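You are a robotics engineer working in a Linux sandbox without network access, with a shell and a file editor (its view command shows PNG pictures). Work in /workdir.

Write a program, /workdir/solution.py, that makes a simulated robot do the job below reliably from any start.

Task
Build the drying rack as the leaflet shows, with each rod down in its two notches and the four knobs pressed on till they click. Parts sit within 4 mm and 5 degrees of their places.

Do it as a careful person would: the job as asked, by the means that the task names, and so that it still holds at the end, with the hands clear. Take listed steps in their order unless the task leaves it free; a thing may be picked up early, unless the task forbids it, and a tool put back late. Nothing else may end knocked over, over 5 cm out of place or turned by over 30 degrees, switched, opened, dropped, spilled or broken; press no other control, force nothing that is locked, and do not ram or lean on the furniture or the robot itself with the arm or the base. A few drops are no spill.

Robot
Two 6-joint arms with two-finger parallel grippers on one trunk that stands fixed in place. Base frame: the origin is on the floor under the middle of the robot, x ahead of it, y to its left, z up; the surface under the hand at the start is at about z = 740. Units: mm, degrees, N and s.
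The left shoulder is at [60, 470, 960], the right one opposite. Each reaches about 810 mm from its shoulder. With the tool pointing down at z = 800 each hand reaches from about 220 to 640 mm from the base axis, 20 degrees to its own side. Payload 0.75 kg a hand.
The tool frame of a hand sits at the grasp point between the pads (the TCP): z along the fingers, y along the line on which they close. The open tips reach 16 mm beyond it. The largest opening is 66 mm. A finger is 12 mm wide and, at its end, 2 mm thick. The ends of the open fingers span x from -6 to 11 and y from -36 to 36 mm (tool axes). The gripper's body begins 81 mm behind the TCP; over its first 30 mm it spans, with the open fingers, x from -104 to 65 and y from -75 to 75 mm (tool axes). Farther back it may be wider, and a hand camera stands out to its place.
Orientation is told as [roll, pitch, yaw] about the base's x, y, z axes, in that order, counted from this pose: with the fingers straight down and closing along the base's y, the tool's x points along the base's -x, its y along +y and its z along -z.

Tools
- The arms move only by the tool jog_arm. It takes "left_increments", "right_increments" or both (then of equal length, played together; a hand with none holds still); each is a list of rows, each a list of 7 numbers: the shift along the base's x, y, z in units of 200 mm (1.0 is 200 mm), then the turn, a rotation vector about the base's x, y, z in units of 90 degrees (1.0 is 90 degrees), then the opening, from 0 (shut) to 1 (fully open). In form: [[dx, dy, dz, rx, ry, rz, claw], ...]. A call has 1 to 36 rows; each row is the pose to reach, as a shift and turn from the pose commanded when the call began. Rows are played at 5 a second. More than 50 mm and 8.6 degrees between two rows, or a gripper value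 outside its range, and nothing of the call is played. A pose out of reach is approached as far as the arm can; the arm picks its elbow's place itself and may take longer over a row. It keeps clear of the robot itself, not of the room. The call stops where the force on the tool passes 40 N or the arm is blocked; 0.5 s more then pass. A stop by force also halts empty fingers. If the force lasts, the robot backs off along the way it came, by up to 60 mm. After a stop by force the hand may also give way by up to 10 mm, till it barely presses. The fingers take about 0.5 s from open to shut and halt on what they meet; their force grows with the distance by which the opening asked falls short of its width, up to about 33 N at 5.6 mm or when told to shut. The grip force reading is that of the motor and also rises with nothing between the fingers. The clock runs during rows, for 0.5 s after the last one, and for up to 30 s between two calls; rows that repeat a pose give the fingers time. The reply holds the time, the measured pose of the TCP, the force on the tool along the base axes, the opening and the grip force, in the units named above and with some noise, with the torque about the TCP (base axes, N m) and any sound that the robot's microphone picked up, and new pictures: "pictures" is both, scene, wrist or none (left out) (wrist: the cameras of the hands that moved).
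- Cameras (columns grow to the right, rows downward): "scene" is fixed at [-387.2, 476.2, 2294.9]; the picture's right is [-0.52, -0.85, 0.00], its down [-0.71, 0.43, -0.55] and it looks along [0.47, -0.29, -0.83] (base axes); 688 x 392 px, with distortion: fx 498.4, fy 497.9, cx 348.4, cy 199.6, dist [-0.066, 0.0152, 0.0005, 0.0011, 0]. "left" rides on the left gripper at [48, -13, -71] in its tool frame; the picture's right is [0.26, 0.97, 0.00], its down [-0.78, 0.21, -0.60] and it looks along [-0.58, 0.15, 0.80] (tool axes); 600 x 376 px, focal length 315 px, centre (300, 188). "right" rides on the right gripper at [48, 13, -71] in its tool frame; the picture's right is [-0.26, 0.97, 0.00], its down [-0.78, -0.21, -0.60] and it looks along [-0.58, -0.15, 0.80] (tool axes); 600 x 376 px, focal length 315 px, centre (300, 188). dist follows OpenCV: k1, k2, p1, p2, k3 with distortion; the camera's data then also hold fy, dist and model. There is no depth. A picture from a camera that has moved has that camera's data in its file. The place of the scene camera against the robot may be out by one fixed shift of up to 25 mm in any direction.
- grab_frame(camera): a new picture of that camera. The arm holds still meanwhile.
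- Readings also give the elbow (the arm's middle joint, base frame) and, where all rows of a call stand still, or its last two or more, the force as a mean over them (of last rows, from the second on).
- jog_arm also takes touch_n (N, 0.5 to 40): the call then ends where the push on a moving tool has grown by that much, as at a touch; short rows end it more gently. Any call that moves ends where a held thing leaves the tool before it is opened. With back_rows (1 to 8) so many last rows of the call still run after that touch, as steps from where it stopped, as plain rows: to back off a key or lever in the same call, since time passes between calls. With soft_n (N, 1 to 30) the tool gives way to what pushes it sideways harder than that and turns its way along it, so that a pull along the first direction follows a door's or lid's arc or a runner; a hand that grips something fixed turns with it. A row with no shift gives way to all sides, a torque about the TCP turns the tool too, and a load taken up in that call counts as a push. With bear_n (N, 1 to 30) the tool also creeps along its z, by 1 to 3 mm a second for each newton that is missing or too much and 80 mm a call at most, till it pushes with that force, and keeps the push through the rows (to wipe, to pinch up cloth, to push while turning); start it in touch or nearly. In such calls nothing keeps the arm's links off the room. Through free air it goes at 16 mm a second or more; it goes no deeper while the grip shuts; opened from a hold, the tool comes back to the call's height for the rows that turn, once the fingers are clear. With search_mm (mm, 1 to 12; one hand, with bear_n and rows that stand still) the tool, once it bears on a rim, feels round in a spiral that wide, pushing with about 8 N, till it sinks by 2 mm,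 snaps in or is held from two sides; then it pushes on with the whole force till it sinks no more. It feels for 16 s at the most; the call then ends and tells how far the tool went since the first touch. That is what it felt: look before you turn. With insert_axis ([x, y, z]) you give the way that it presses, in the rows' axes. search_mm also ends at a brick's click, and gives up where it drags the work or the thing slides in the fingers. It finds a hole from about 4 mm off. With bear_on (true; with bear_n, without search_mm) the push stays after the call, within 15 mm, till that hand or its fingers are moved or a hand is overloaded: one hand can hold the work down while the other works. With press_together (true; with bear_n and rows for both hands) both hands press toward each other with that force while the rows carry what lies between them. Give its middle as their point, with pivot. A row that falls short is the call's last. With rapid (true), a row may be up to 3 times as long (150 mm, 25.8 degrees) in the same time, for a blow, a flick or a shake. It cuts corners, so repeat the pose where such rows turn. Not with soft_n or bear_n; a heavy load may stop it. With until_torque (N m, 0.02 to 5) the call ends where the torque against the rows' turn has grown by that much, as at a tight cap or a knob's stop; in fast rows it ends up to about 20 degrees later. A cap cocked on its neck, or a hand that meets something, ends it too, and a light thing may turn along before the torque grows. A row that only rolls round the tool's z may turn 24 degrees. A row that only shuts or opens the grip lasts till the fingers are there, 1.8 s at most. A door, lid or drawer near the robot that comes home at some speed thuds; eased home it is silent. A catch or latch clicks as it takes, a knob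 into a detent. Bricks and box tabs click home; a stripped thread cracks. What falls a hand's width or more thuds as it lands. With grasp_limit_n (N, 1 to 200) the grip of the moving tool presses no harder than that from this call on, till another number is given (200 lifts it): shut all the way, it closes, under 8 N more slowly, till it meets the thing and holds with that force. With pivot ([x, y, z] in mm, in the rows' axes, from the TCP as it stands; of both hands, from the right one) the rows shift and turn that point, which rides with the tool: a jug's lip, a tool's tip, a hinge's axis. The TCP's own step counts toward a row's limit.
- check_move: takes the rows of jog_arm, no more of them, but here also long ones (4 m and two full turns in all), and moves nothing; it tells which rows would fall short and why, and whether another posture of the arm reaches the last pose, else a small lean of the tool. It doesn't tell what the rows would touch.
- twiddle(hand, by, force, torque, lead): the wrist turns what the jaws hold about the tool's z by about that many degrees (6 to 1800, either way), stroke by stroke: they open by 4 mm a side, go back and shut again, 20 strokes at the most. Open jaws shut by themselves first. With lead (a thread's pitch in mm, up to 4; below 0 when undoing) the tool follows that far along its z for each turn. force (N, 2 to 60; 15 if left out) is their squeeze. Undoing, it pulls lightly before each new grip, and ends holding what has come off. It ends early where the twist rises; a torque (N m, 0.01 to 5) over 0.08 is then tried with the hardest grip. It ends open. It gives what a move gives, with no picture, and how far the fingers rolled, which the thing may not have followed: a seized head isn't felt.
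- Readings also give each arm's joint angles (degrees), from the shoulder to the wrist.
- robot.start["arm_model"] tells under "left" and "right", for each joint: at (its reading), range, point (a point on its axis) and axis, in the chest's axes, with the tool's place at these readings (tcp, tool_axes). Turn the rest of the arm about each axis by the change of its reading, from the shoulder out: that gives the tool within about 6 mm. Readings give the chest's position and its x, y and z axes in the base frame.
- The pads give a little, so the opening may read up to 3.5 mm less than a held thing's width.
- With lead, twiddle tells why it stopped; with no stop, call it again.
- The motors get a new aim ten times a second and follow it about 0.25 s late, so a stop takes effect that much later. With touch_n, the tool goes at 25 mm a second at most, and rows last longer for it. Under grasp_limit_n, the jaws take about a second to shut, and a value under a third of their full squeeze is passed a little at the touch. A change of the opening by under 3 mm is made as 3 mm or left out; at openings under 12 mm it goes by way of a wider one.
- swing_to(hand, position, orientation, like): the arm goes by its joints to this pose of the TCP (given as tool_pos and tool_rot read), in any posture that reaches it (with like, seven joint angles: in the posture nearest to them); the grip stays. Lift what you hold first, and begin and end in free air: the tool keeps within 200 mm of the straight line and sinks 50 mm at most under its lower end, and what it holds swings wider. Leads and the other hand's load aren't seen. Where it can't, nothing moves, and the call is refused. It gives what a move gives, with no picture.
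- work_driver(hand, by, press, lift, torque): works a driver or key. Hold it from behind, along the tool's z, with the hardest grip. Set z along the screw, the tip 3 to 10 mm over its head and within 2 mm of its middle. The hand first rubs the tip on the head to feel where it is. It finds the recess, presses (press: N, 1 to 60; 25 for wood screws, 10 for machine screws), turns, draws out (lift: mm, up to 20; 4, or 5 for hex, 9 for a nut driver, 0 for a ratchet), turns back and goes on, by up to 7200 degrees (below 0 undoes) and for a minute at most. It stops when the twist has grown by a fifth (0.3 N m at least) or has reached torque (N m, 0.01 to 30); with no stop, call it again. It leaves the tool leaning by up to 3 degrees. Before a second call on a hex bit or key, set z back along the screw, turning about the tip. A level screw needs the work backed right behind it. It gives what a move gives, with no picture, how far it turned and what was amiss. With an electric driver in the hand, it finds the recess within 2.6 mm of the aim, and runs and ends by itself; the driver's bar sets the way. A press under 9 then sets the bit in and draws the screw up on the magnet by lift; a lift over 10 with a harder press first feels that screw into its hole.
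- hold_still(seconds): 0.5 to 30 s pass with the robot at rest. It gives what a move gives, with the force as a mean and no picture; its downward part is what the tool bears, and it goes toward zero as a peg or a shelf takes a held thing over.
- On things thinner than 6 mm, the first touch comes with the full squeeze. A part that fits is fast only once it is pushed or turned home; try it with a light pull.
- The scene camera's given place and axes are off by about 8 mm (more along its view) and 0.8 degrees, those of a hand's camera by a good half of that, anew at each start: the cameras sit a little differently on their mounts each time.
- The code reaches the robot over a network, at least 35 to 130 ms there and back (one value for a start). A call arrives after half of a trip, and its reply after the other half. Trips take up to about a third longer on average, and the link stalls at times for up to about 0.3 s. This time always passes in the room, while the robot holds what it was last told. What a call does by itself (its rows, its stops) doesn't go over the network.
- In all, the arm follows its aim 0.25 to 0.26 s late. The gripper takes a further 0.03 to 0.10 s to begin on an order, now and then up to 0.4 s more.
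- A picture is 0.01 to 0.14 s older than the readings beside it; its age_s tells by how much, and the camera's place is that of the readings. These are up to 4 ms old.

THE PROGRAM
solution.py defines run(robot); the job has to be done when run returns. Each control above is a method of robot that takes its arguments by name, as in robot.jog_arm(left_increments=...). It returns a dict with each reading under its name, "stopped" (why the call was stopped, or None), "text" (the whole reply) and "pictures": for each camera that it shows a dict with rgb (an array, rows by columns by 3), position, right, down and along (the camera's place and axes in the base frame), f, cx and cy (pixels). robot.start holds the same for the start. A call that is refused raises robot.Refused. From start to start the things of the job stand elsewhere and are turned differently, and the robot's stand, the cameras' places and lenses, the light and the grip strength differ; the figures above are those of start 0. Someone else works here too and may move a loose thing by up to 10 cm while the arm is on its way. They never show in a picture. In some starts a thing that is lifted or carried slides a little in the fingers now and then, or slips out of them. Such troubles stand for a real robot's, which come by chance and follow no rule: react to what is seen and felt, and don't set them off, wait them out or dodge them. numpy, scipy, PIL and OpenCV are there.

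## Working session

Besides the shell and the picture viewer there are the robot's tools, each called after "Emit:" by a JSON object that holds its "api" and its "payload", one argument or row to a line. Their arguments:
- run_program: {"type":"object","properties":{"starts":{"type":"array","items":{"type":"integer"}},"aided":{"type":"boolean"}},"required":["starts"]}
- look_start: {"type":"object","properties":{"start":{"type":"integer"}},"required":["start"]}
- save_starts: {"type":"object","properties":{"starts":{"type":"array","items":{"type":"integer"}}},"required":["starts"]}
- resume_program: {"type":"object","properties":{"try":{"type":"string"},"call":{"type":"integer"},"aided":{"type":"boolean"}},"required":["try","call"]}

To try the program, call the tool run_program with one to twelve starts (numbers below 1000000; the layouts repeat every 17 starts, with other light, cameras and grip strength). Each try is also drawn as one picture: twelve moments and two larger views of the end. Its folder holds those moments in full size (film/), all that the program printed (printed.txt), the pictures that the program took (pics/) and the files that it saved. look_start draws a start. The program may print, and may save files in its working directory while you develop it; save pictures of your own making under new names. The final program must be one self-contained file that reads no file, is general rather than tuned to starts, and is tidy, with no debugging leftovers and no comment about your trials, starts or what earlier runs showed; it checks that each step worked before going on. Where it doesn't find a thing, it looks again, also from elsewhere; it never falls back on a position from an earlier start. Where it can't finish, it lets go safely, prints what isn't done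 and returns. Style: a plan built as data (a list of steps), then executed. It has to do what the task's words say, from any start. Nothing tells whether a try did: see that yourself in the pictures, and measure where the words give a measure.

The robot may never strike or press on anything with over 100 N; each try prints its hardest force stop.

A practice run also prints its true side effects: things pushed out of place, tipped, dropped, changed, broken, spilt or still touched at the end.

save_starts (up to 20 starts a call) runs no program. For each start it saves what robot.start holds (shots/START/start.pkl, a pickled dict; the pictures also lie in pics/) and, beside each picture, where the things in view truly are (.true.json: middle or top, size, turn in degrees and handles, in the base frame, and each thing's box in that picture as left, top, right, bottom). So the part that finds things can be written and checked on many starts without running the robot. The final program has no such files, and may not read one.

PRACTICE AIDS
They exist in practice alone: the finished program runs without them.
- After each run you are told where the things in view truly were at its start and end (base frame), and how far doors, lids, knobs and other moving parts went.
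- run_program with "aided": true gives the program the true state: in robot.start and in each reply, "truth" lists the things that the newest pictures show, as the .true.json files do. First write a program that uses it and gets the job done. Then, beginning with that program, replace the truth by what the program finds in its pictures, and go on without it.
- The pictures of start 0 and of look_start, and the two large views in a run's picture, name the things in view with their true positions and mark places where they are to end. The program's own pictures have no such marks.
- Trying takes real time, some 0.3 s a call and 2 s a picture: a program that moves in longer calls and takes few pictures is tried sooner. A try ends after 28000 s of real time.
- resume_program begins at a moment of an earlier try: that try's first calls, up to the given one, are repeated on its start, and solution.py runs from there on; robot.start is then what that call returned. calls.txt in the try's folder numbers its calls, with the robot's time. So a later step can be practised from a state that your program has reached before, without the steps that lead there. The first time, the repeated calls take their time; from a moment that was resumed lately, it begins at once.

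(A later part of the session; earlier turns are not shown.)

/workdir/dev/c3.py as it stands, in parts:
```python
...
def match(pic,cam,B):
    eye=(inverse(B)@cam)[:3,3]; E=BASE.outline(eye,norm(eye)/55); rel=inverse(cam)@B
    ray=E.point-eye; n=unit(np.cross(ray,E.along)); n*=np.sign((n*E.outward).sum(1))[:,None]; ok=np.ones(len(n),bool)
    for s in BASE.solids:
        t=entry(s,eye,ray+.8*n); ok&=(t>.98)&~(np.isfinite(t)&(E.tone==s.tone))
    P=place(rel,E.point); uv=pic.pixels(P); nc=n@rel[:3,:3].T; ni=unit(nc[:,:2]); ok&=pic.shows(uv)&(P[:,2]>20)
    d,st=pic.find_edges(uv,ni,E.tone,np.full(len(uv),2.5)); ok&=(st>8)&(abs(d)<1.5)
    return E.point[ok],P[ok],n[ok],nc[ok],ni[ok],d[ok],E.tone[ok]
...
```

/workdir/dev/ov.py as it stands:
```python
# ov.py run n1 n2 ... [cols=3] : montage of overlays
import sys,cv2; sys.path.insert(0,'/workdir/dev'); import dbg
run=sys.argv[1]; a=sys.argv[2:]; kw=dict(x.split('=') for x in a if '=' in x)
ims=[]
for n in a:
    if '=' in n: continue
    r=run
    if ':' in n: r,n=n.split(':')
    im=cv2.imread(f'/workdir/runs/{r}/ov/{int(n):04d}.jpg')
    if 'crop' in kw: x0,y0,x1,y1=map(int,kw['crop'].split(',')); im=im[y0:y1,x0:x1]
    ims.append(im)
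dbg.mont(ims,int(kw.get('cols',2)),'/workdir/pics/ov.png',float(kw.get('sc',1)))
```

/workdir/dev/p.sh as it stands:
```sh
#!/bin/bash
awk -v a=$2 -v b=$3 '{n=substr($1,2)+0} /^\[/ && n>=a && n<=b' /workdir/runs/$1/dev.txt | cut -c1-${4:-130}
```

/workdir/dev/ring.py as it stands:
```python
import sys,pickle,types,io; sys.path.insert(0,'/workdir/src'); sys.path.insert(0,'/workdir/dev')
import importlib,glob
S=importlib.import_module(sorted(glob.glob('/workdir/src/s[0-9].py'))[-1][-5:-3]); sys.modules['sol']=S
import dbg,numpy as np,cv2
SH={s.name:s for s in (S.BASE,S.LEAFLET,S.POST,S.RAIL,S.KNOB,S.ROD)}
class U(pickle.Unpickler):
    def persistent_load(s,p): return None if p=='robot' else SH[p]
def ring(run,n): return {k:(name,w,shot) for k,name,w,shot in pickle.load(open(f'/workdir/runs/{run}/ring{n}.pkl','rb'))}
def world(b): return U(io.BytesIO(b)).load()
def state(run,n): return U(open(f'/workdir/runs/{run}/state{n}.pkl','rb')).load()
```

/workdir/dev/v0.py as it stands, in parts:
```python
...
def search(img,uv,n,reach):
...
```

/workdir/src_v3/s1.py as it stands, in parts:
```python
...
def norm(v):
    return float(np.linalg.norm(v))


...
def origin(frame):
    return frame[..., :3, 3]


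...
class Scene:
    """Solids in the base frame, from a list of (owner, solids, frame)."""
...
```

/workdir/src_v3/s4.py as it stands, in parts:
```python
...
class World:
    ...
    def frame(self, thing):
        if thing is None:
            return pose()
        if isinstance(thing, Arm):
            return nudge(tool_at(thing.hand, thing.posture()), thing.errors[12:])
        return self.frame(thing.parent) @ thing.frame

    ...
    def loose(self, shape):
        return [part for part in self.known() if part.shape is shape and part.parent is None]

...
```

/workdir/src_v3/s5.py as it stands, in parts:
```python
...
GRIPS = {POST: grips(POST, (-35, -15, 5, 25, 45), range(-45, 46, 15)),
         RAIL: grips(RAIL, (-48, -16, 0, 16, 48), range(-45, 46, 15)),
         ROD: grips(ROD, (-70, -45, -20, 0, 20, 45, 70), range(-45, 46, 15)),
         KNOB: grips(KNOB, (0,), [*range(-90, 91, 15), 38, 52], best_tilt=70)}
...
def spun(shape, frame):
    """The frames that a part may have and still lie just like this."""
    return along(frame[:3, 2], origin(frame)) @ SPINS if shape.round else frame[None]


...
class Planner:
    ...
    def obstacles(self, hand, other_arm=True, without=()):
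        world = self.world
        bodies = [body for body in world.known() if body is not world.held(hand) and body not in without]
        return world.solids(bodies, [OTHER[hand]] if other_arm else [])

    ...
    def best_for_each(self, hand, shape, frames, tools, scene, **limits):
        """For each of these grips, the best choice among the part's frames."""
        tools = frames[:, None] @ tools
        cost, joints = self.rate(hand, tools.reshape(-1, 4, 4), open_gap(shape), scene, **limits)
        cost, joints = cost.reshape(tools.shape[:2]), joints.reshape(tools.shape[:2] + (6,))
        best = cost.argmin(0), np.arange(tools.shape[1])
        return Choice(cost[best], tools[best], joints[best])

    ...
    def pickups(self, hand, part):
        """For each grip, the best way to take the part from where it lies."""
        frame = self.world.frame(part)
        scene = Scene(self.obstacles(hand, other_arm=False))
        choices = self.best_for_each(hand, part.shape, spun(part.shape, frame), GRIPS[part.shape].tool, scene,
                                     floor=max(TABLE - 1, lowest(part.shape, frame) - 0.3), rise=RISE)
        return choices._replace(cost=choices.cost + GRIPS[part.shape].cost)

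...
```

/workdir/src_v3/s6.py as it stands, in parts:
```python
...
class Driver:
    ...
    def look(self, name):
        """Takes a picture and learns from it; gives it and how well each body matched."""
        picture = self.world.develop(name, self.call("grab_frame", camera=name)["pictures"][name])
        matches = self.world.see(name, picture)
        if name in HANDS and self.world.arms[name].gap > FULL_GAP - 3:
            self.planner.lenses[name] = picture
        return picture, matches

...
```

View /workdir/pics/ov.png

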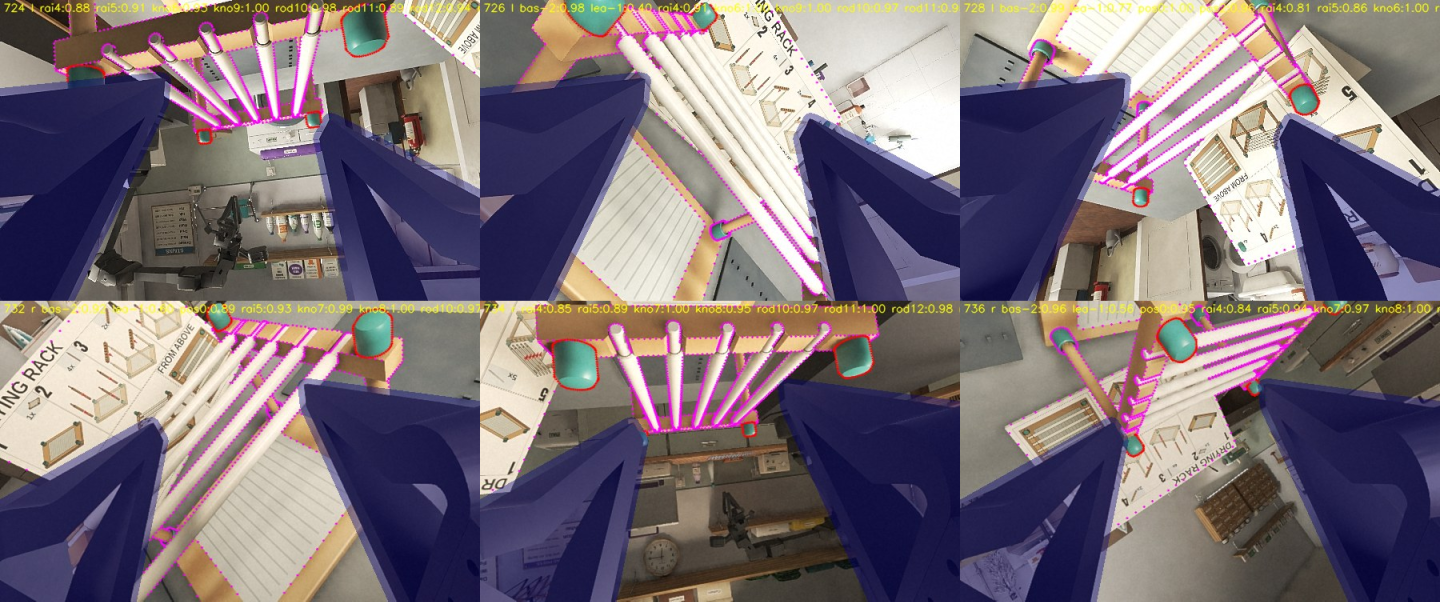

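```bash
cd /workdir && dev/p.sh 017_start8 126 160 260 | cut -c1-260; grep -n "held thing left" runs/*/dev.txt | cut -c1-150 | head -20
```

```text
[126 329s]   look right lea-1:1.00 pos1:0.93
[126 329s] MISFIT post 1.0
[127 334s]   jog l 31r [ 333.1  467.6 1093.2] F [ 2.3 -0.2  1. ] gap 65.7 
[127 334s]  travel left True [  0. -28. 112.   0.  78.   0.] err [-0.5  0.3 -0.1 -0.  -0.1 -0.5] 4.9s
[128 337s]   jog r 20r [ 331.7 -469.3 1094.4] F [ 0.4 -0.2 -1.8] gap 29.7 
[128 337s]  travel right True [  0. -28. 112.   0.  78.   0.] err [ 0.3  0.1 -0.1 -0.3  0.2  0. ] 3.2s
[128 337s]    fitted post (1, -1) [  89.8 -130.1  112.4] [-0.2 -0.2 57.3]
[128 337s] STEP 3 fit the post at (-1, -1) base [395.2  16.6 740. ] sim 272 robot 259s
[129 338s]   look scene bas-2:0.99 lea-1:1.00
[129 338s]  meeting 0.2s 10.2 [-59.7  20.4 128.1  12.8 -57.3  -6.3] [ 63.4  20.2 127.5  -2.  -44.2   2.1] [285.9  -8.3 920.8]
[129 338s] TAKE left post0 cost 10.0 q [-23.4  18.2 132.3   0.1  29.4 -23.6] part [305.4 351.5 755.7] [10.  0.  0.]
[130 340s]   jog l 3r [ 332.2  467.9 1093. ] F [2.3 0.3 1.7] gap 29.7 
[131 342s]   jog l 11r [334.2 351.2 810.3] F [ 1.  -0.2  2. ] gap 29.7 
[131 342s]  travel left True [-23.4  10.1 131.4   0.1  38.4 -23.6] err [-0.1  0.1 -0.2  0.3  0.1  0.1] 2.1s
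[132 342s]   look left pos0:1.00 pos2:1.00 pos3:1.00 rai4:0.97 rai5:0.97 kno6:0.88 kno8:1.00
[133 344s]   jog l 6r [334.4 351.1 780.1] F [ 0.2 -0.1  1.3] gap 29.7 
[133 344s]  settle left miss [-0.3  0.5 -0.8] [-0.2 -0.   0. ]
[134 344s]   look left pos0:1.00 pos2:1.00 rai4:0.95
[135 346s]   jog l 6r [334.1 351.2 765.4] F [ 1.1 -0.9  1.2] gap 29.7 
[135 346s]  settle left miss [ 0.   0.4 -0.1] [ 0.  0. -0.]
[136 348s]   jog l 3r [334.4 351.3 765.1] F [0.1 0.7 9.3] gap 14.9 
[137 350s]   jog l 7r [334.8 351.4 804.8] F [-0.4  0.1 -1.4] gap 14.9 
[138 351s]   look left pos0:0.98 pos2:1.00 pos3:0.88 rai4:1.00 rai5:0.95 kno6:1.00
[138 351s]     held [28.9  0.   9.2] [-57.3   0.1   0.6] sd vs base [1.3 0.5 1.2 1.  1.1 0.3]
[138 351s]  meeting 0.1s 10.3 [-63.1  16.1 126.6   1.  -43.  -10.5] [ 56.4  20.7 125.7 -28.7 -45.4  30.5] [285.2  -8.3 921.2]
[139 355s]   jog l 19r [311.6  14.7 969.9] F [-0.1 -0.1  2.2] gap 0.0  heard: thud stopped in row 17 (left hand): the held thing left the tool; the commanded pose is now the measured one
[139 355s] MISHAP the left arm was stopped: stopped in row 17 (left hand): the held thing left the tool; the commanded pose is now the measured one
[139 355s] STEP 3 fit the post at (-1, -1) base [395.2  16.7 740. ] sim 288 robot 277s
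[139 355s]  FORGET post 0
[139 355s] MISHAP the post has slipped out
[139 355s] STEP 3 fit the post at (-1, -1) base [395.2  16.7 740. ] sim 288 robot 277s
[140 356s]   swi l 0r [311.6  14.7 970. ] F [ 0.8  0.4 -1.3] gap 0.0 
[141 357s]   jog l 3r [311.6  14.7 970. ] F [ 0.1 -1.  -1.4] gap 13.9 
[142 360s]   jog l 18r [ 333.1  469.1 1094.7] F [ 0.   0.3 -1.2] gap 13.9 
[142 360s]  travel left True [  0. -28. 112.   0.  78.   0.] err [-0.3  0.2 -0.2  0.2 -0.1 -0.1] 3.1s
[143 361s]   look scene bas-2:0.99 lea-1:1.00
[144 362s]   jog l 3r [ 332.8  470.  1095.2] F [ 1.1  0.5 -0.4] gap 66.0 
[145 365s]   jog l 15r [368.1 110.3 895.2] F [-1.9  1.7  0.3] gap 66.0 
[145 365s]  travel left True [-28.8  33.3  91.7 -58.9  75.4 -39.5] err [-0.2 -0.2  0.3  0.  -0.2  0.1] 2.4s
[146 365s]   look left bas-2:0.97 rod11:0.90
[147 370s]   jog l 31r [153.6  -9.9 957.6] F [ 0.4  5.4 -0.1] gap 66.0 
[147 370s]  travel left True [-95.3  41.7  60.3  45.5 102.2  40.2] err [-0.1  0.1 -0.4 -0.2  0.1  0. ] 4.7s
[148 370s]   look left bas-2:0.98 pos1:0.92 rod10:0.89 rod11:0.95 rod12:0.68
[149 373s]   jog l 13r [156.2 -33.3 952.4] F [-0.8 -6.  -0.6] gap 66.0 
[149 373s]  travel left True [-97.   37.3  69.8  52.1  87.4 108.9] err [-0.  -0.   0.4 -0.1 -0.1 -0.2] 2.3s
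[150 373s]   look left bas-2:0.98 rai4:1.00 rai5:0.88 rod11:0.90 rod12:0.97
[150 377s]  found 3.1s 
[151 384s]   jog l 33r [ 332.3  469.9 1094.2] F [2.6 0.5 0.3] gap 66.0 
[151 384s]  travel left True [  0. -28. 112.   0.  78.   0.] err [ 0.   0.3 -0.3 -0.1  0.3  0.3] 7.1s
[152 384s]   look scene bas-2:0.99 lea-1:1.00
[152 385s]  meeting 0.2s 10.2 [-59.7  20.4 128.1  12.8 -57.3  -6.3] [ 63.4  20.2 127.5  -2.  -44.2   2.1] [285.9  -8.3 920.8]
[152 385s] TAKE left post3 cost 10.0 q [-38.5  24.1 120.3  -0.2  35.7 -38.5] part [305.9 251.3 756.1] [10.  0. -0.]
[153 386s]   jog l 3r [ 331.9  470.  1094.3] F [1.2 0.5 1.4] gap 30.0 
[154 388s]   jog l 13r [332.  250.3 810.8] F [0.3 0.3 0.9] gap 30.0 
[154 388s]  travel left True [-38.5  17.2 119.5  -0.2  43.4 -38.5] err [-0.4 -0.2  0.4  0.  -0.3 -0.7] 2.3s
[155 389s]   look left pos2:0.91 pos3:1.00 rai4:1.00 rai5:0.99 kno9:1.00
[156 390s]   jog l 6r [334.5 250.8 779. ] F [-0.2  0.   0.9] gap 30.0 
[156 390s]  settle left miss [-0.2  0.5  0.6] [ 0.1 -0.1 -0. ]
[157 391s]   look left pos3:1.00 rai4:0.99
[158 392s]   jog l 6r [334.5 250.9 765.3] F [-0.3 -0.3  1.2] gap 30.0 
[158 392s]  settle left miss [-0.2  0.5  0.1] [-0.  -0.2 -0.1]
[159 394s]   jog l 3r [334.2 251.4 765.1] F [ 1.4 -1.1  5.7] gap 14.9 
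[160 397s]   jog l 7r [333.3 252.  804.3] F [ 0.5  0.4 -2.8] gap 14.9 
runs/016_start7/dev.txt:1313:[835 1830s]   jog l 7r [451.1 202.6 806.6] F [-0.1 -0.3 -0.4] gap 0.0  stopped in row 5 (left hand): the held thing left 
runs/016_start7/dev.txt:1314:[835 1830s] MISHAP the left arm was stopped: stopped in row 5 (left hand): the held thing left the tool; the commanded po
runs/017_start8/dev.txt:238:[139 355s]   jog l 19r [311.6  14.7 969.9] F [-0.1 -0.1  2.2] gap 0.0  heard: thud stopped in row 17 (left hand): the held
runs/017_start8/dev.txt:239:[139 355s] MISHAP the left arm was stopped: stopped in row 17 (left hand): the held thing left the tool; the commanded pos
```

```bash
cd /workdir && dev/p.sh 017_start0 545 592 170 | grep -v travel
```

```text
[545 1259s]   jog l 15r [ 330.4  467.8 1095.6] F [ 0.1 -0.1 -2. ] gap 36.1 
[545 1259s]    fitted knob (-1, 1) [-90.4 129.8 208.4] [ 0.5 -0.8 57.3]
[545 1259s] STEP 12 fit the rod at 64.0 base [400.9 -30.4 740. ] sim 1034 robot 1146s
[546 1259s]   look scene bas-2:0.90 lea-1:1.00
[546 1266s] TAKE right rod10 cost 0.6 q [  8.9  27.1 113.9  -0.   38.9   8.8] part [ 430.6 -411.4  755.1] [10.  0.  0.]
[547 1270s]   jog r 3r [ 332.3 -470.4 1091.9] F [1.8 1.2 0.9] gap 26.0 
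[548 1272s]   jog r 11r [ 434.5 -410.5  810.8] F [ 0.5 -1.1  0.8] gap 26.0 
[549 1273s]   look right rod10:1.00 rod12:1.00 rod14:1.00
[550 1274s]   jog r 6r [ 433.9 -409.6  780.1] F [-0.9 -0.3  0.5] gap 26.0 
[550 1274s]  settle right miss [-0.2 -1.1  0.6] [-0.2  0.1 -0.3]
[551 1275s]   look right rod10:0.99 rod12:1.00 rod14:1.00
[552 1276s]   jog r 6r [ 433.4 -412.   765.8] F [ 1.1 -0.5  0.9] gap 26.0 
[552 1276s]  settle right miss [0.5 1.2 0.6] [ 0.  -0.1  0.1]
[553 1277s]   jog r 3r [ 433.1 -411.7  765.3] F [ 1.  -0.4  5.9] gap 10.3 
[554 1280s]   jog r 7r [ 433.  -411.8  804.8] F [ 0.6  0.6 -1.7] gap 10.3 
[555 1280s]   look right rod10:0.29 rod12:1.00 rod14:1.00
[555 1280s]     held [ 2.6  0.  10.6] [-57.3   0.   -0. ] sd vs base [1.4 0.6 1.2 1.  2.4 1. ]
[556 1282s]   jog l 3r [ 330.4  467.7 1098.8] F [1.1 0.  0.3] gap 66.0 
[556 1282s] MISHAP the other hand does not make out the rod
[556 1282s] STEP 12 fit the rod at 64.0 base [400.9 -30.3 740. ] sim 1054 robot 1162s
[557 1285s]   jog r 11r [ 331.4 -468.8 1096.2] F [ 0.9 -0.2 -2.1] gap 10.3 
[558 1285s]   look scene bas-2:0.91 lea-1:1.00
[559 1286s]   look right rod10:0.58 rod11:1.00 rod12:1.00 rod13:1.00 rod14:1.00
[559 1286s]     held [34.4 -0.8 18.3] [-57.1   0.6   4.3] sd vs base [3.4 0.6 1.5 3.1 0.6 0.8]
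[560 1287s]   look scene bas-2:0.89 lea-1:1.00
[561 1288s]   look scene bas-2:0.91 lea-1:1.00
[562 1293s]   jog r 21r [447.8   4.8 978.7] F [-2.  -3.7 -0.5] gap 10.3 
[563 1294s]   look right bas-2:0.93 lea-1:0.70 pos2:1.00 kno7:0.66 rod10:0.81
[563 1294s]     held [23.6 -0.9 15. ] [-57.    0.8  -5.6] sd vs base [1.7 3.2 1.2 0.7 3.2 0.8]
[564 1298s]   jog l 15r [ 452.4  104.3 1063.4] F [-3.6  1.2 -0.8] gap 66.0 
[565 1299s]   look left bas-2:0.84 pos1:1.00 pos2:1.00 rai4:0.63 rai5:0.77 kno7:0.87 kno8:1.00 rod10:0.73
[565 1299s]     held [25.3  0.7 11.2] [-57.1  -2.8  -3.9] sd vs base [0.3 0.4 0.8 0.4 3.5 0.5]
[566 1307s]   jog l 36r [288.6 109.3 993.9] F [-0.2  2.9 -0.4] gap 66.0 
[567 1309s]   jog l 6r [ 240.2   40.6 1019.9] F [0.5 1.8 0.5] gap 66.0 
[568 1310s]   look left bas-2:0.97 pos0:1.00 pos3:0.96 rai4:0.96 rai5:0.73 kno7:0.81 rod10:0.20
[568 1310s]     held [25.3  0.7 11.2] [-57.1  -2.8  -3.9] sd vs base [0.3 0.4 0.8 0.4 3.5 0.5]
[569 1313s]   jog r 9r [457.3  -2.7 957.8] F [-2.3 -4.  -0.2] gap 10.6 
[570 1316s]   jog r 5r [457.7  -3.8 952.8] F [ 0.  -0.6  1.6] gap 10.6 
[571 1316s]   look left bas-2:0.96 pos0:1.00 pos3:0.96 rai4:0.85 rai5:0.57 rod10:0.14
[571 1316s]     held [25.3  0.7 11.2] [-57.1  -2.8  -3.9] sd vs base [0.6 0.7 0.9 0.3 3.6 0.2]
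[571 1316s] LOWER [-0.1 -0.  13.9  0.7  0.  -0.2] goal [457.8  -3.8 938.9]
[572 1320s]   jog r 5r [457.2  -4.3 948.2] F [0.5 1.9 2.4] gap 10.6 
[573 1323s]   jog r 5r [458.5  -2.3 947.4] F [ 0.2 -0.4  1.7] gap 10.6 
[574 1326s]   jog r 4r [457.6  -3.6 945.6] F [-1.6 -3.6  1.8] gap 10.6 push 3
[575 1329s]   jog r 3r [458.1  -6.4 941.4] F [1.  1.4 3.3] gap 10.8 push 3
[576 1331s]   jog r 3r [460.1  -6.8 939.9] F [4.7 6.5 1.6] gap 10.8 push 3
[577 1335s]   jog r 4r [460.   -7.6 939.5] F [ 1.   0.  -0.1] gap 10.8 push 3
[578 1338s]   jog r 4r [460.3  -7.2 939.9] F [ 0.6 -1.1  2.1] gap 10.8 
[578 1338s] LOWERED left 0.6 [ 2.6 -3.5  1.   1.5 -0.3 -0.9]
[579 1340s]   jog r 3r [457.9  -5.3 936. ] F [-1.1 -2.9 -0.7] gap 25.8 
[580 1342s]   jog r 8r [423.1  -3.8 965.8] F [2.9 5.  0. ] gap 25.8 
[581 1343s]   look left bas-2:0.91 pos0:1.00 pos3:1.00 rai4:0.79 rai5:0.84 kno7:1.00 rod10:0.55
[582 1344s]   look right bas-2:0.93 lea-1:1.00 rai5:0.90 kno7:1.00 rod10:0.07
[583 1347s]   jog r 19r [ 329.7 -469.  1093.2] F [2.3 0.  0.6] gap 25.8 
[584 1348s]   jog l 6r [340.7   4.2 998.9] F [0.4 2.3 0.4] gap 66.0 
[585 1349s]   look left bas-2:0.89 pos0:0.97 rai4:0.87 rai5:0.82 kno7:1.00 kno8:0.98 rod10:0.16 rod11:1.00
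[586 1351s]   jog l 17r [ 460.    57.  1049.6] F [-4.   2.6 -1.4] gap 66.0 
[587 1352s]   look left bas-2:0.92 pos0:1.00 pos3:0.70 rai4:0.91 rai5:0.84 kno6:0.95 kno7:1.00 kno8:1.00 rod10:0.20
[588 1356s]   jog l 26r [ 505.9   82.2 1015.3] F [-2.3  0.9 -0.2] gap 66.0 
[589 1356s]   look left bas-2:0.90 pos0:0.97 pos1:0.96 pos3:0.70 rai4:0.96 rai5:0.94 kno7:1.00 kno9:1.00 rod10:0.28 rod11:1.00
[589 1356s]  FORGET rod 10
[589 1356s] MISHAP the rod is not in its seat
[589 1356s] STEP 12 fit the rod at 64.0 base [400.7 -30.3 740. ] sim 1112 robot 1234s
[590 1361s]   jog l 34r [ 333.5  469.4 1093.8] F [ 2.3 -0.6  2.1] gap 66.0 
[591 1362s]   look scene bas-2:0.85 lea-1:1.00
[592 1363s]   jog r 3r [ 327.9 -469.2 1092.2] F [ 1.6 -0.5  0.4] gap 65.8 
```

```bash
cd /workdir && python3 dev/ov.py 017_start0 551 555 559 563 565 568 cols=3 sc=0.85
```

```text
(no output)
```

View /workdir/pics/ov.png

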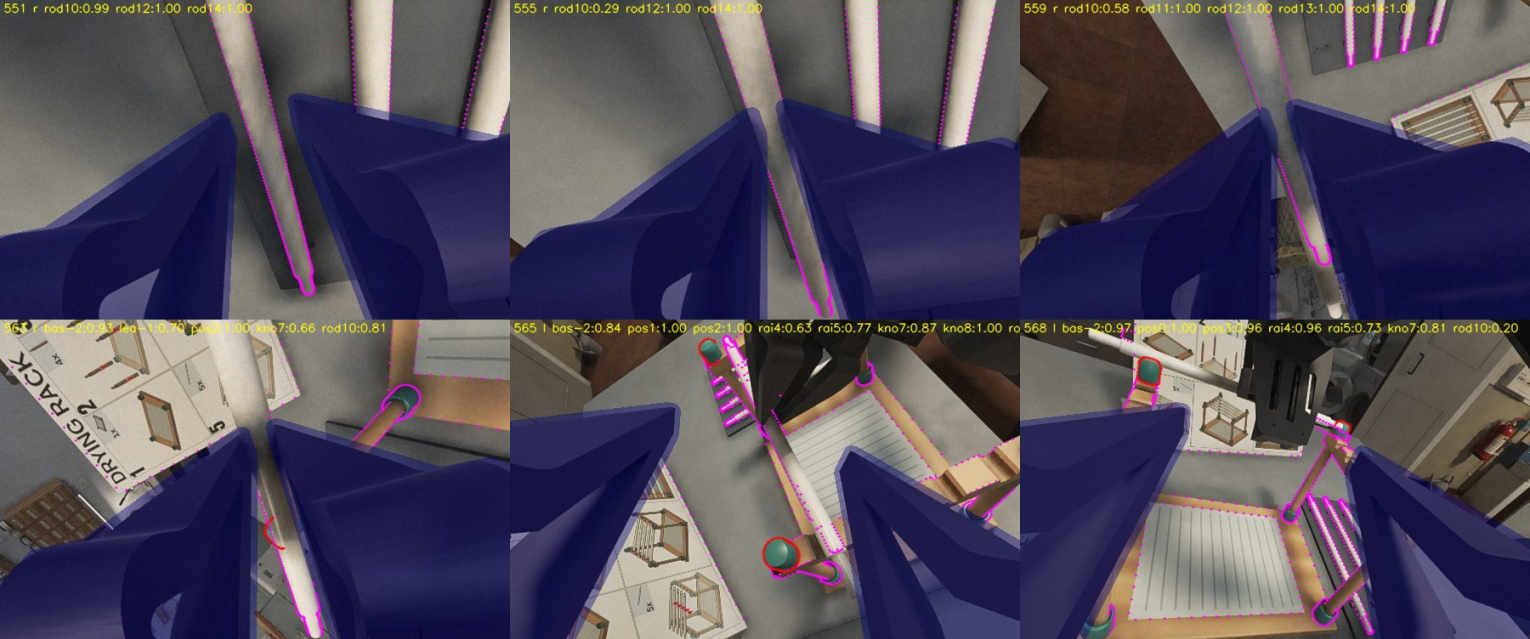

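```bash
cd /workdir && cat > dev/slides.py <<'EOF'
import re,sys,glob,numpy as np
for f in sorted(sum([glob.glob(f'/workdir/runs/{r}_*/dev.txt') for r in sys.argv[1:]],[])):
    cur=None; n_take=0; low=[]
    for l in open(f):
        m=re.match(r'\[(\d+) ',l)
        if not m: continue
        n=int(m.group(1))
        if ' TAKE ' in l: cur=None; name=l.split('TAKE ')[1].split(' cost')[0]; n_take+=1
        if ' look ' in l: look=l.split(' look ')[1].strip()
        if 'LOWER ' in l: cur=None
        if ' held [' in l:
            a=re.findall(r'\[([-\d. ]+)\]',l.split('held')[1]); p=np.array(a[0].split(),float); d=np.array(a[1].split(),float)
            key=name.split()[1]; key=key[:3]+re.sub(r'\D','',key); s=re.search(key+r':([\d.]+)',look)
            if s and float(s.group(1))<0.6: low.append(f"{n}{'o' if look[0]==name[0] else 'w'}:{key[:3]}{s.group(1)}")
            if cur is not None:
                dp=np.linalg.norm(p-cur[0]); dd=np.linalg.norm(d-cur[1])
                if dp>2.5 or dd>(3 if 'knob' not in name else 7): print(f.split('/')[-2],n,name,'own' if look[0]==name[0] else 'watch',s and s.group(1),np.round(p-cur[0],1),np.round(d-cur[1],1))
            cur=(p,d)
    print('##',f.split('/')[-2],n_take,'takes; low:',' '.join(low))
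EOF
python3 dev/slides.py 016 017
```

```text
016_start0 104 right post1 own 0.98 [-40.2   0.1   0.1] [ 0.  -0.5 -0.2]
016_start0 157 right post2 own 0.98 [-41.    0.4  -3.5] [  1.7   0.8 -14. ]
016_start0 313 right rail5 own 0.87 [-30.8   0.3   1. ] [  0.1  -0.2 -28.8]
016_start0 427 right knob8 own 0.97 [0.6 0.  0.9] [ 39.4  -0.4 -69.4]
016_start0 484 right knob7 own 0.98 [-2.2 -0.4  2.8] [-41.4   0.6  56.3]
016_start0 491 right knob7 watch 0.90 [ 0.9 -0.1 -2.7] [ 0.  -2.5 -0.9]
## 016_start0 15 takes; low: 
016_start12 105 right post3 own 0.93 [-41.5   0.1  -0.3] [ 0.   0.3 -0.1]
016_start12 156 right post0 own 1.00 [-40.9   0.2  -2.6] [  1.9   0.7 -14.9]
016_start12 281 right rail5 own 0.98 [-30.3   0.5  -0.1] [  0.1   0.8 -29.2]
016_start12 382 right knob6 own 1.00 [-0.3 -0.2  2.9] [-54.7   0.2  58.8]
016_start12 389 right knob6 watch 0.95 [ 1.1 -0.1 -2.4] [ 0.  -0.9 -0.5]
## 016_start12 11 takes; low: 406o:kno0.25 407o:kno0.35 412o:kno0.30 413o:kno0.41 415o:kno0.39 416o:kno0.47 418o:kno0.41 419o:kno0.50 423o:kno0.49 424o:kno0.52
016_start3 105 right post2 own 0.94 [-41.    0.3   0.9] [ 0.   0.1 -0.1]
016_start3 160 right post0 own 0.96 [-38.9  -0.4  -1.6] [  2.    0.4 -15.1]
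016_start3 279 right rail4 own 0.90 [-28.1   0.2   5.1] [ -5.8   0.8 -43.4]
016_start3 403 right knob8 own 1.00 [-2.7 -0.4  1.7] [-54.4  -0.3  57.7]
016_start3 529 left knob8 watch 0.64 [-18.4  -3.3  22.1] [  5.2  -0.7 -18.8]
016_start3 538 left knob8 own 0.86 [ 14.6   0.5 -19.5] [-4.3  2.2 15.8]
016_start3 652 right knob7 own 0.94 [-1.4 -0.5 -0.6] [58.5 -0.3 58.9]
## 016_start3 15 takes; low: 429o:kno0.31 430o:kno0.51 462o:kno0.53 499o:kno0.42 500o:kno0.43 502o:kno0.41 503o:kno0.44 505o:kno0.40 506o:kno0.50 509o:kno0.31 510o:kno0.54 513o:kno0.31 517w:kno0.44 518w:kno0.56 521w:kno0.32 522w:kno0.54 524o:kno0.15 528w:kno0.34 533w:kno0.58 536o:kno0.18 550w:kno0.58
016_start7 106 right post1 own 0.97 [-39.7   0.   -1.4] [  2.   -0.1 -15.3]
016_start7 158 right post0 own 0.99 [37.1 -0.2  9. ] [  2.    1.  -14.7]
016_start7 281 right rail4 own 0.91 [31.2  0.1  1.6] [ 0.   0.3 29.2]
016_start7 386 right knob9 own 1.00 [-1.3 -0.5  1.8] [-55.4  -0.9  57.5]
016_start7 444 right knob6 own 1.00 [-1.4 -0.4  0.2] [-42.    0.5  55.6]
016_start7 498 left knob8 watch 0.89 [ 1.2 -0.2 -2.2] [ 0.2  0.4 -0.2]
## 016_start7 16 takes; low: 
017_start0 108 right post0 own 0.99 [40.7  0.6 -1.1] [0. 0. 0.]
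017_start0 161 right post3 own 0.77 [-41.    0.4  -2.6] [  2.1  -0.4 -15.4]
017_start0 272 left rail4 own 0.88 [-0.5  0.   2.5] [-0.6 -0.1  2.3]
017_start0 284 right rail4 own 1.00 [-29.7   0.4  -1.6] [  0.8  -0.1 -31.8]
017_start0 376 right knob8 own 1.00 [-0.2  0.1  2.7] [ 40.4  -0.6 -70.2]
017_start0 433 right knob6 own 0.99 [-0.5 -0.5  4.1] [-41.2   0.7  55.8]
017_start0 559 right rod10 own 0.58 [31.8 -0.8  7.7] [0.2 0.6 4.3]
017_start0 563 right rod10 own 0.81 [-10.8  -0.1  -3.3] [ 0.1  0.2 -9.9]
017_start0 565 right rod10 watch 0.73 [ 1.7  1.6 -3.8] [-0.1 -3.6  1.7]
017_start0 730 right rod11 watch 0.83 [-2.1 -0.2  1.4] [-0.9 -0.2  1.5]
## 017_start0 20 takes; low: 555o:rod0.29 559o:rod0.58 568w:rod0.20 571w:rod0.14 610o:rod0.56 646o:rod0.50 651w:rod0.58 688o:rod0.54
017_start1 104 right post1 own 0.94 [36.7 -0.1  1.7] [0.  0.3 0.3]
017_start1 156 right post0 own 0.96 [37.7 -0.3  1.5] [0.  0.1 0.2]
017_start1 274 right rail4 own 0.92 [-2.3 -0.8  1.5] [-110.3    0.3  -31.2]
017_start1 281 right rail4 watch 0.99 [ 1.1  0.8 -3.5] [-0.4 -0.5  1.6]
017_start1 363 right knob8 own 0.98 [-1.3 -0.7  4.2] [-39.2  -0.2  54.3]
017_start1 370 right knob8 watch 0.95 [ 1.7 -0.2 -3.5] [ 0.  -0.2 -1.3]
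017_start1 431 right knob7 own 1.00 [-3.2 -0.4  3. ] [84.5  0.3 52. ]
017_start1 478 left knob6 watch 0.96 [ 1.5  0.1 -3.2] [ 3.  -0.3 -1.7]
## 017_start1 20 takes; low: 
017_start11 103 right post2 own 0.99 [-41.1   0.3   1.3] [ 0.  -0.2 -0.2]
017_start11 158 right post1 own 1.00 [-38.9   0.2  -3.3] [  2.   -0.5 -15.2]
017_start11 281 right rail4 own 0.99 [0.  0.  0.5] [1.107e+02 1.000e-01 2.960e+01]
017_start11 376 right knob7 own 1.00 [-0.2  0.2  3.2] [ 41.7   0.1 -58.7]
017_start11 431 right knob9 own 1.00 [-0.6 -0.7  1.8] [-54.8  -0.2  57.9]
017_start11 523 left knob8 watch 0.95 [ 2.7 -0.2 -1.3] [ 3.7 -0.6 -1.9]
## 017_start11 20 takes; low: 
017_start13 104 right post0 own 0.90 [-41.    0.2  -3. ] [  1.8  -0.4 -14.2]
017_start13 157 right post1 own 0.98 [38.9  0.1  6.5] [  1.9  -0.3 -14.8]
017_start13 280 right rail4 own 0.84 [-31.3   0.1   0.3] [  0.1   0.2 -28.9]
017_start13 376 right knob7 own 1.00 [ 1.9 -0.3 -0.3] [ 43.6  -2.  -49.5]
017_start13 435 right knob8 own 1.00 [-2.3 -0.6  0.6] [ 40.    0.2 -69. ]
## 017_start13 20 takes; low: 
017_start15 91 left post0 own 1.00 [1.2 0.  1.9] [ 0.1  0.  -3.5]
017_start15 104 right post0 own 1.00 [-39.4   0.3  -0.7] [-0.1 -0.1  3.6]
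017_start15 158 right post1 own 0.96 [-40.4   0.5  -2.1] [  2.    0.1 -14.9]
017_start15 280 right rail5 own 0.92 [-31.8  -0.2  -0.6] [  0.   -0.5 -30.2]
017_start15 378 right knob8 own 1.00 [-3.4 -0.2  0.7] [-40.7   0.3  55.5]
017_start15 433 right knob7 own 1.00 [ 1.5 -0.6  3.4] [-42.6   0.8  56.1]
017_start15 704 right rod10 own 1.00 [-0.4  0.1  1.6] [-1.9  0.2  3.5]
## 017_start15 20 takes; low: 
017_start4 146 right post2 own 0.97 [-41.3   0.5  -2.6] [  2.1   0.  -14.8]
017_start4 198 right post0 own 0.96 [38.1  0.1  7.5] [  1.9   0.7 -14.4]
017_start4 317 right rail5 own 0.92 [-0.6  0.  -1.8] [-110.6    0.8  -29.9]
017_start4 408 right knob8 own 1.00 [-0.7 -0.3  4. ] [-56.3  -0.3  57.4]
017_start4 415 right knob8 watch 0.98 [ 2.   0.1 -5.4] [ 0.   0.4 -1.3]
017_start4 417 right knob8 watch 0.95 [-0.8  0.6  2.9] [ 0.   0.3 -0.3]
017_start4 460 right knob6 own 1.00 [-1.7 -0.4  3. ] [-40.2  -0.3  54.5]
017_start4 467 right knob6 watch 0.90 [ 2.1 -0.2 -2.9] [ 0.1 -2.4 -1.6]
017_start4 594 right rod14 watch 0.87 [9.9 0.2 2.6] [ 0.  -1.9  0.8]
017_start4 602 right rod14 watch 0.99 [-6.  -0.2 -0.1] [ 0.   0.9 -0.7]
## 017_start4 21 takes; low: 
017_start5 104 right post1 own 0.98 [39.9  0.4  0.4] [0.  0.4 0. ]
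017_start5 155 right post0 own 0.97 [-40.8   0.3  -2.5] [  2.   -0.4 -15. ]
017_start5 273 right rail4 own 0.97 [-0.9  0.2  0. ] [-1.106e+02 -1.000e-01 -3.000e+01]
017_start5 364 right knob7 own 0.99 [-2.1 -0.5  1.7] [-56.   -0.1  57. ]
017_start5 419 right knob9 own 0.99 [ 0.5 -0.3  2.9] [-42.1   0.5  55.1]
017_start5 426 right knob9 watch 0.89 [ 1.5 -0.1 -2.1] [ 0.  -0.7  1.4]
017_start5 525 right knob8 own 1.00 [-1.4  0.2  3. ] [-39.5  -0.8 -97.7]
017_start5 539 left knob8 own 1.00 [0.2 0.2 0.3] [-58.    0.4  57.1]
## 017_start5 22 takes; low: 634w:rod0.57
017_start8 104 right post1 own 0.97 [-41.   -0.2   0.2] [-0.1  0.3  2.5]
017_start8 180 right post3 own 0.95 [-36.9  -0.5   0.1] [  2.   -0.5 -14.1]
## 017_start8 6 takes; low: 
```

```bash
cd /workdir && grep -A2 " found" runs/017_start8/dev.txt | tail -3 | cut -c1-150; grep -A2 " found" runs/017_start0/dev.txt | tail -7 | cut -c1-150; cat > dev/t8.py <<'EOF'
import sys; sys.path.insert(0,'/workdir/dev')
from ring import *
np.set_printoptions(precision=1,suppress=True,linewidth=200)
for run,n,shape in (('017_start8',152,S.POST),('017_start8',240,S.POST),('017_start0',748,S.ROD)):
    b=state(run,n); w=b.world; pl=b.planner
    for p in w.loose(shape):
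        print(run,n,S.origin(p.frame),p.frame[:3,2]*57, 'base',S.origin(w.base.frame))
        for h in S.HANDS:
            c=pl.pickups(h,p); 
            fr=w.frame(p); sc=S.Scene(pl.obstacles(h,other_arm=False))
            r=[np.isfinite(c.cost).sum()]
            for m in (0,-1.5,-3):
                r.append(np.isfinite(pl.best_for_each(h,shape,S.spun(shape,fr),S.GRIPS[shape].tool,sc,floor=739,rise=40,margin=m).cost).sum())
            print('  ',h,r)
EOF
ls runs/017_start8/*.pkl | tr '\n' ' '; python3 dev/t8.py
```

```text
[150 377s]  found 3.1s 
     post0 [176.6 204.  759.8] [ 0.2 10.   0.3]
[151 384s]   jog l 33r [ 332.3  469.9 1094.2] F [2.6 0.5 0.3] gap 66.0 
[81 245s]  found 6.6s 
     rod10 [ 430.1 -409.8  756.4] [10.  0. -0.] 
     rod11 [ 428.1 -234.   754.9] [10.   0.1  0.1] 
--
[598 1380s]  found 4.3s 
     rod10 [472.   -4.4 764.2] [-1.9  9.8  0. ]
[599 1388s]   jog r 36r [ 333.2 -470.5 1092.1] F [1.3 0.5 0.8] gap 65.8 
runs/017_start8/joints.pkl runs/017_start8/ring139.pkl runs/017_start8/ring240.pkl runs/017_start8/ring242.pkl runs/017_start8/ring244.pkl runs/017_start8/ring246.pkl runs/017_start8/ring248.pkl runs/017_start8/ring250.pkl runs/017_start8/ring252.pkl runs/017_start8/state0.pkl runs/017_start8/state128.pkl runs/017_start8/state139.pkl runs/017_start8/state204.pkl runs/017_start8/state239.pkl runs/017_start8/state240.pkl runs/017_start8/state242.pkl runs/017_start8/state244.pkl runs/017_start8/state246.pkl runs/017_start8/state248.pkl runs/017_start8/state250.pkl runs/017_start8/state42.pkl runs/017_start8/state80.pkl Traceback (most recent call last):
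  File "/workdir/dev/t8.py", line 5, in <module>
    b=state(run,n); w=b.world; pl=b.planner
  File "/workdir/dev/ring.py", line 10, in state
    def state(run,n): return U(open(f'/workdir/runs/{run}/state{n}.pkl','rb')).load()
                               ~~~~^^^^^^^^^^^^^^^^^^^^^^^^^^^^^^^^^^^^^^^^^^
FileNotFoundError: [Errno 2] No such file or directory: '/workdir/runs/017_start8/state152.pkl'
```

```bash
cd /workdir && python3 dev/ov.py 017_start8 143 146 148 150 cols=2 sc=1; ls runs/017_start8/pics | sed -n 1,5p; ls runs/017_start8 | grep -v pkl; ls runs/017_start8/pics | grep -c png; ls runs/017_start8/pics | tail -3
```

```text
000_left.json
000_left.png
000_right.json
000_right.png
000_scene.json
calls.txt
dev.txt
film
film.png
ov
pics
printed.txt
solution.py
watchdog.txt
107
285_scene.png
286_scene.json
286_scene.png
```

View /workdir/pics/ov.png

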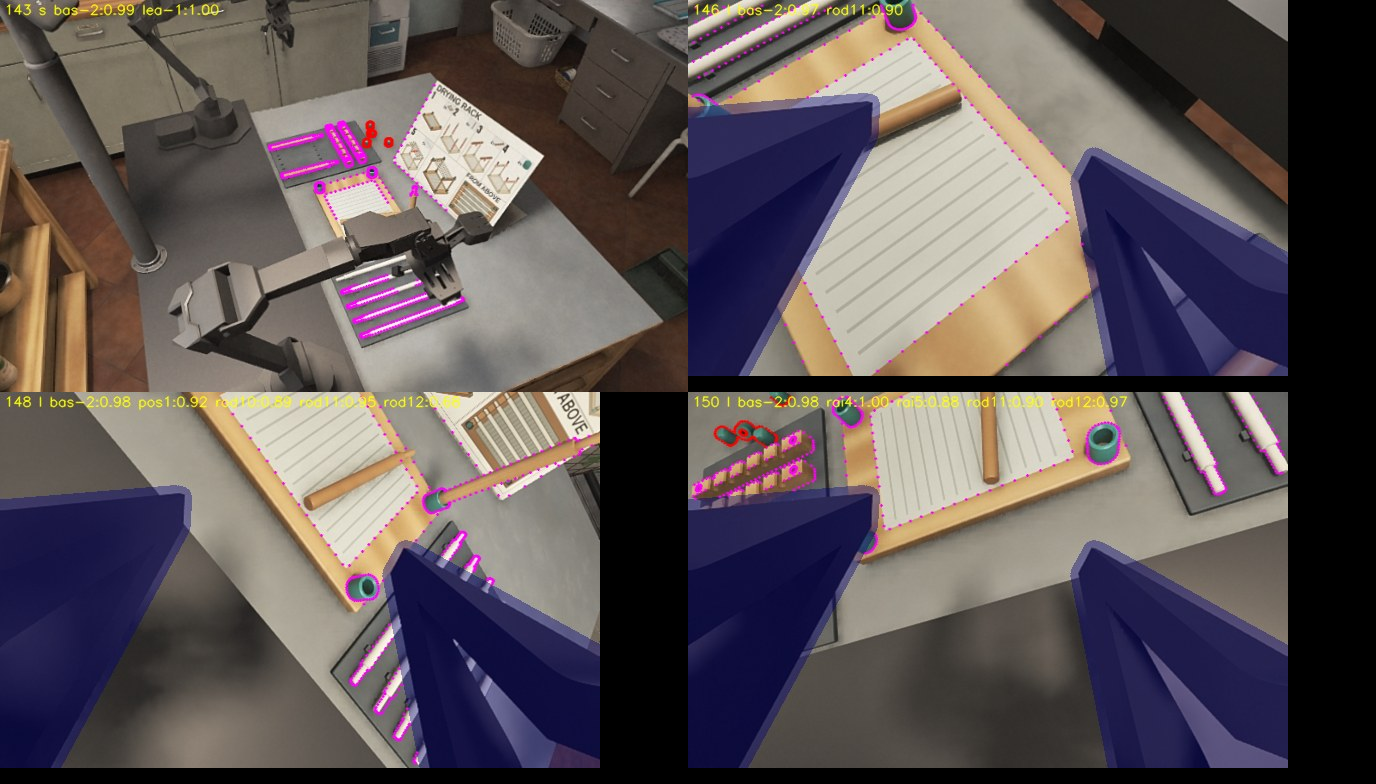

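```bash
cd /workdir && python3 dev/ov.py 017_start0 $(dev/p.sh 017_start0 592 599 | grep "look [lr]" | sed 's/\[\([0-9]*\).*/\1/') 017_start0:591 cols=2 sc=1
```

```text
(no output)
```

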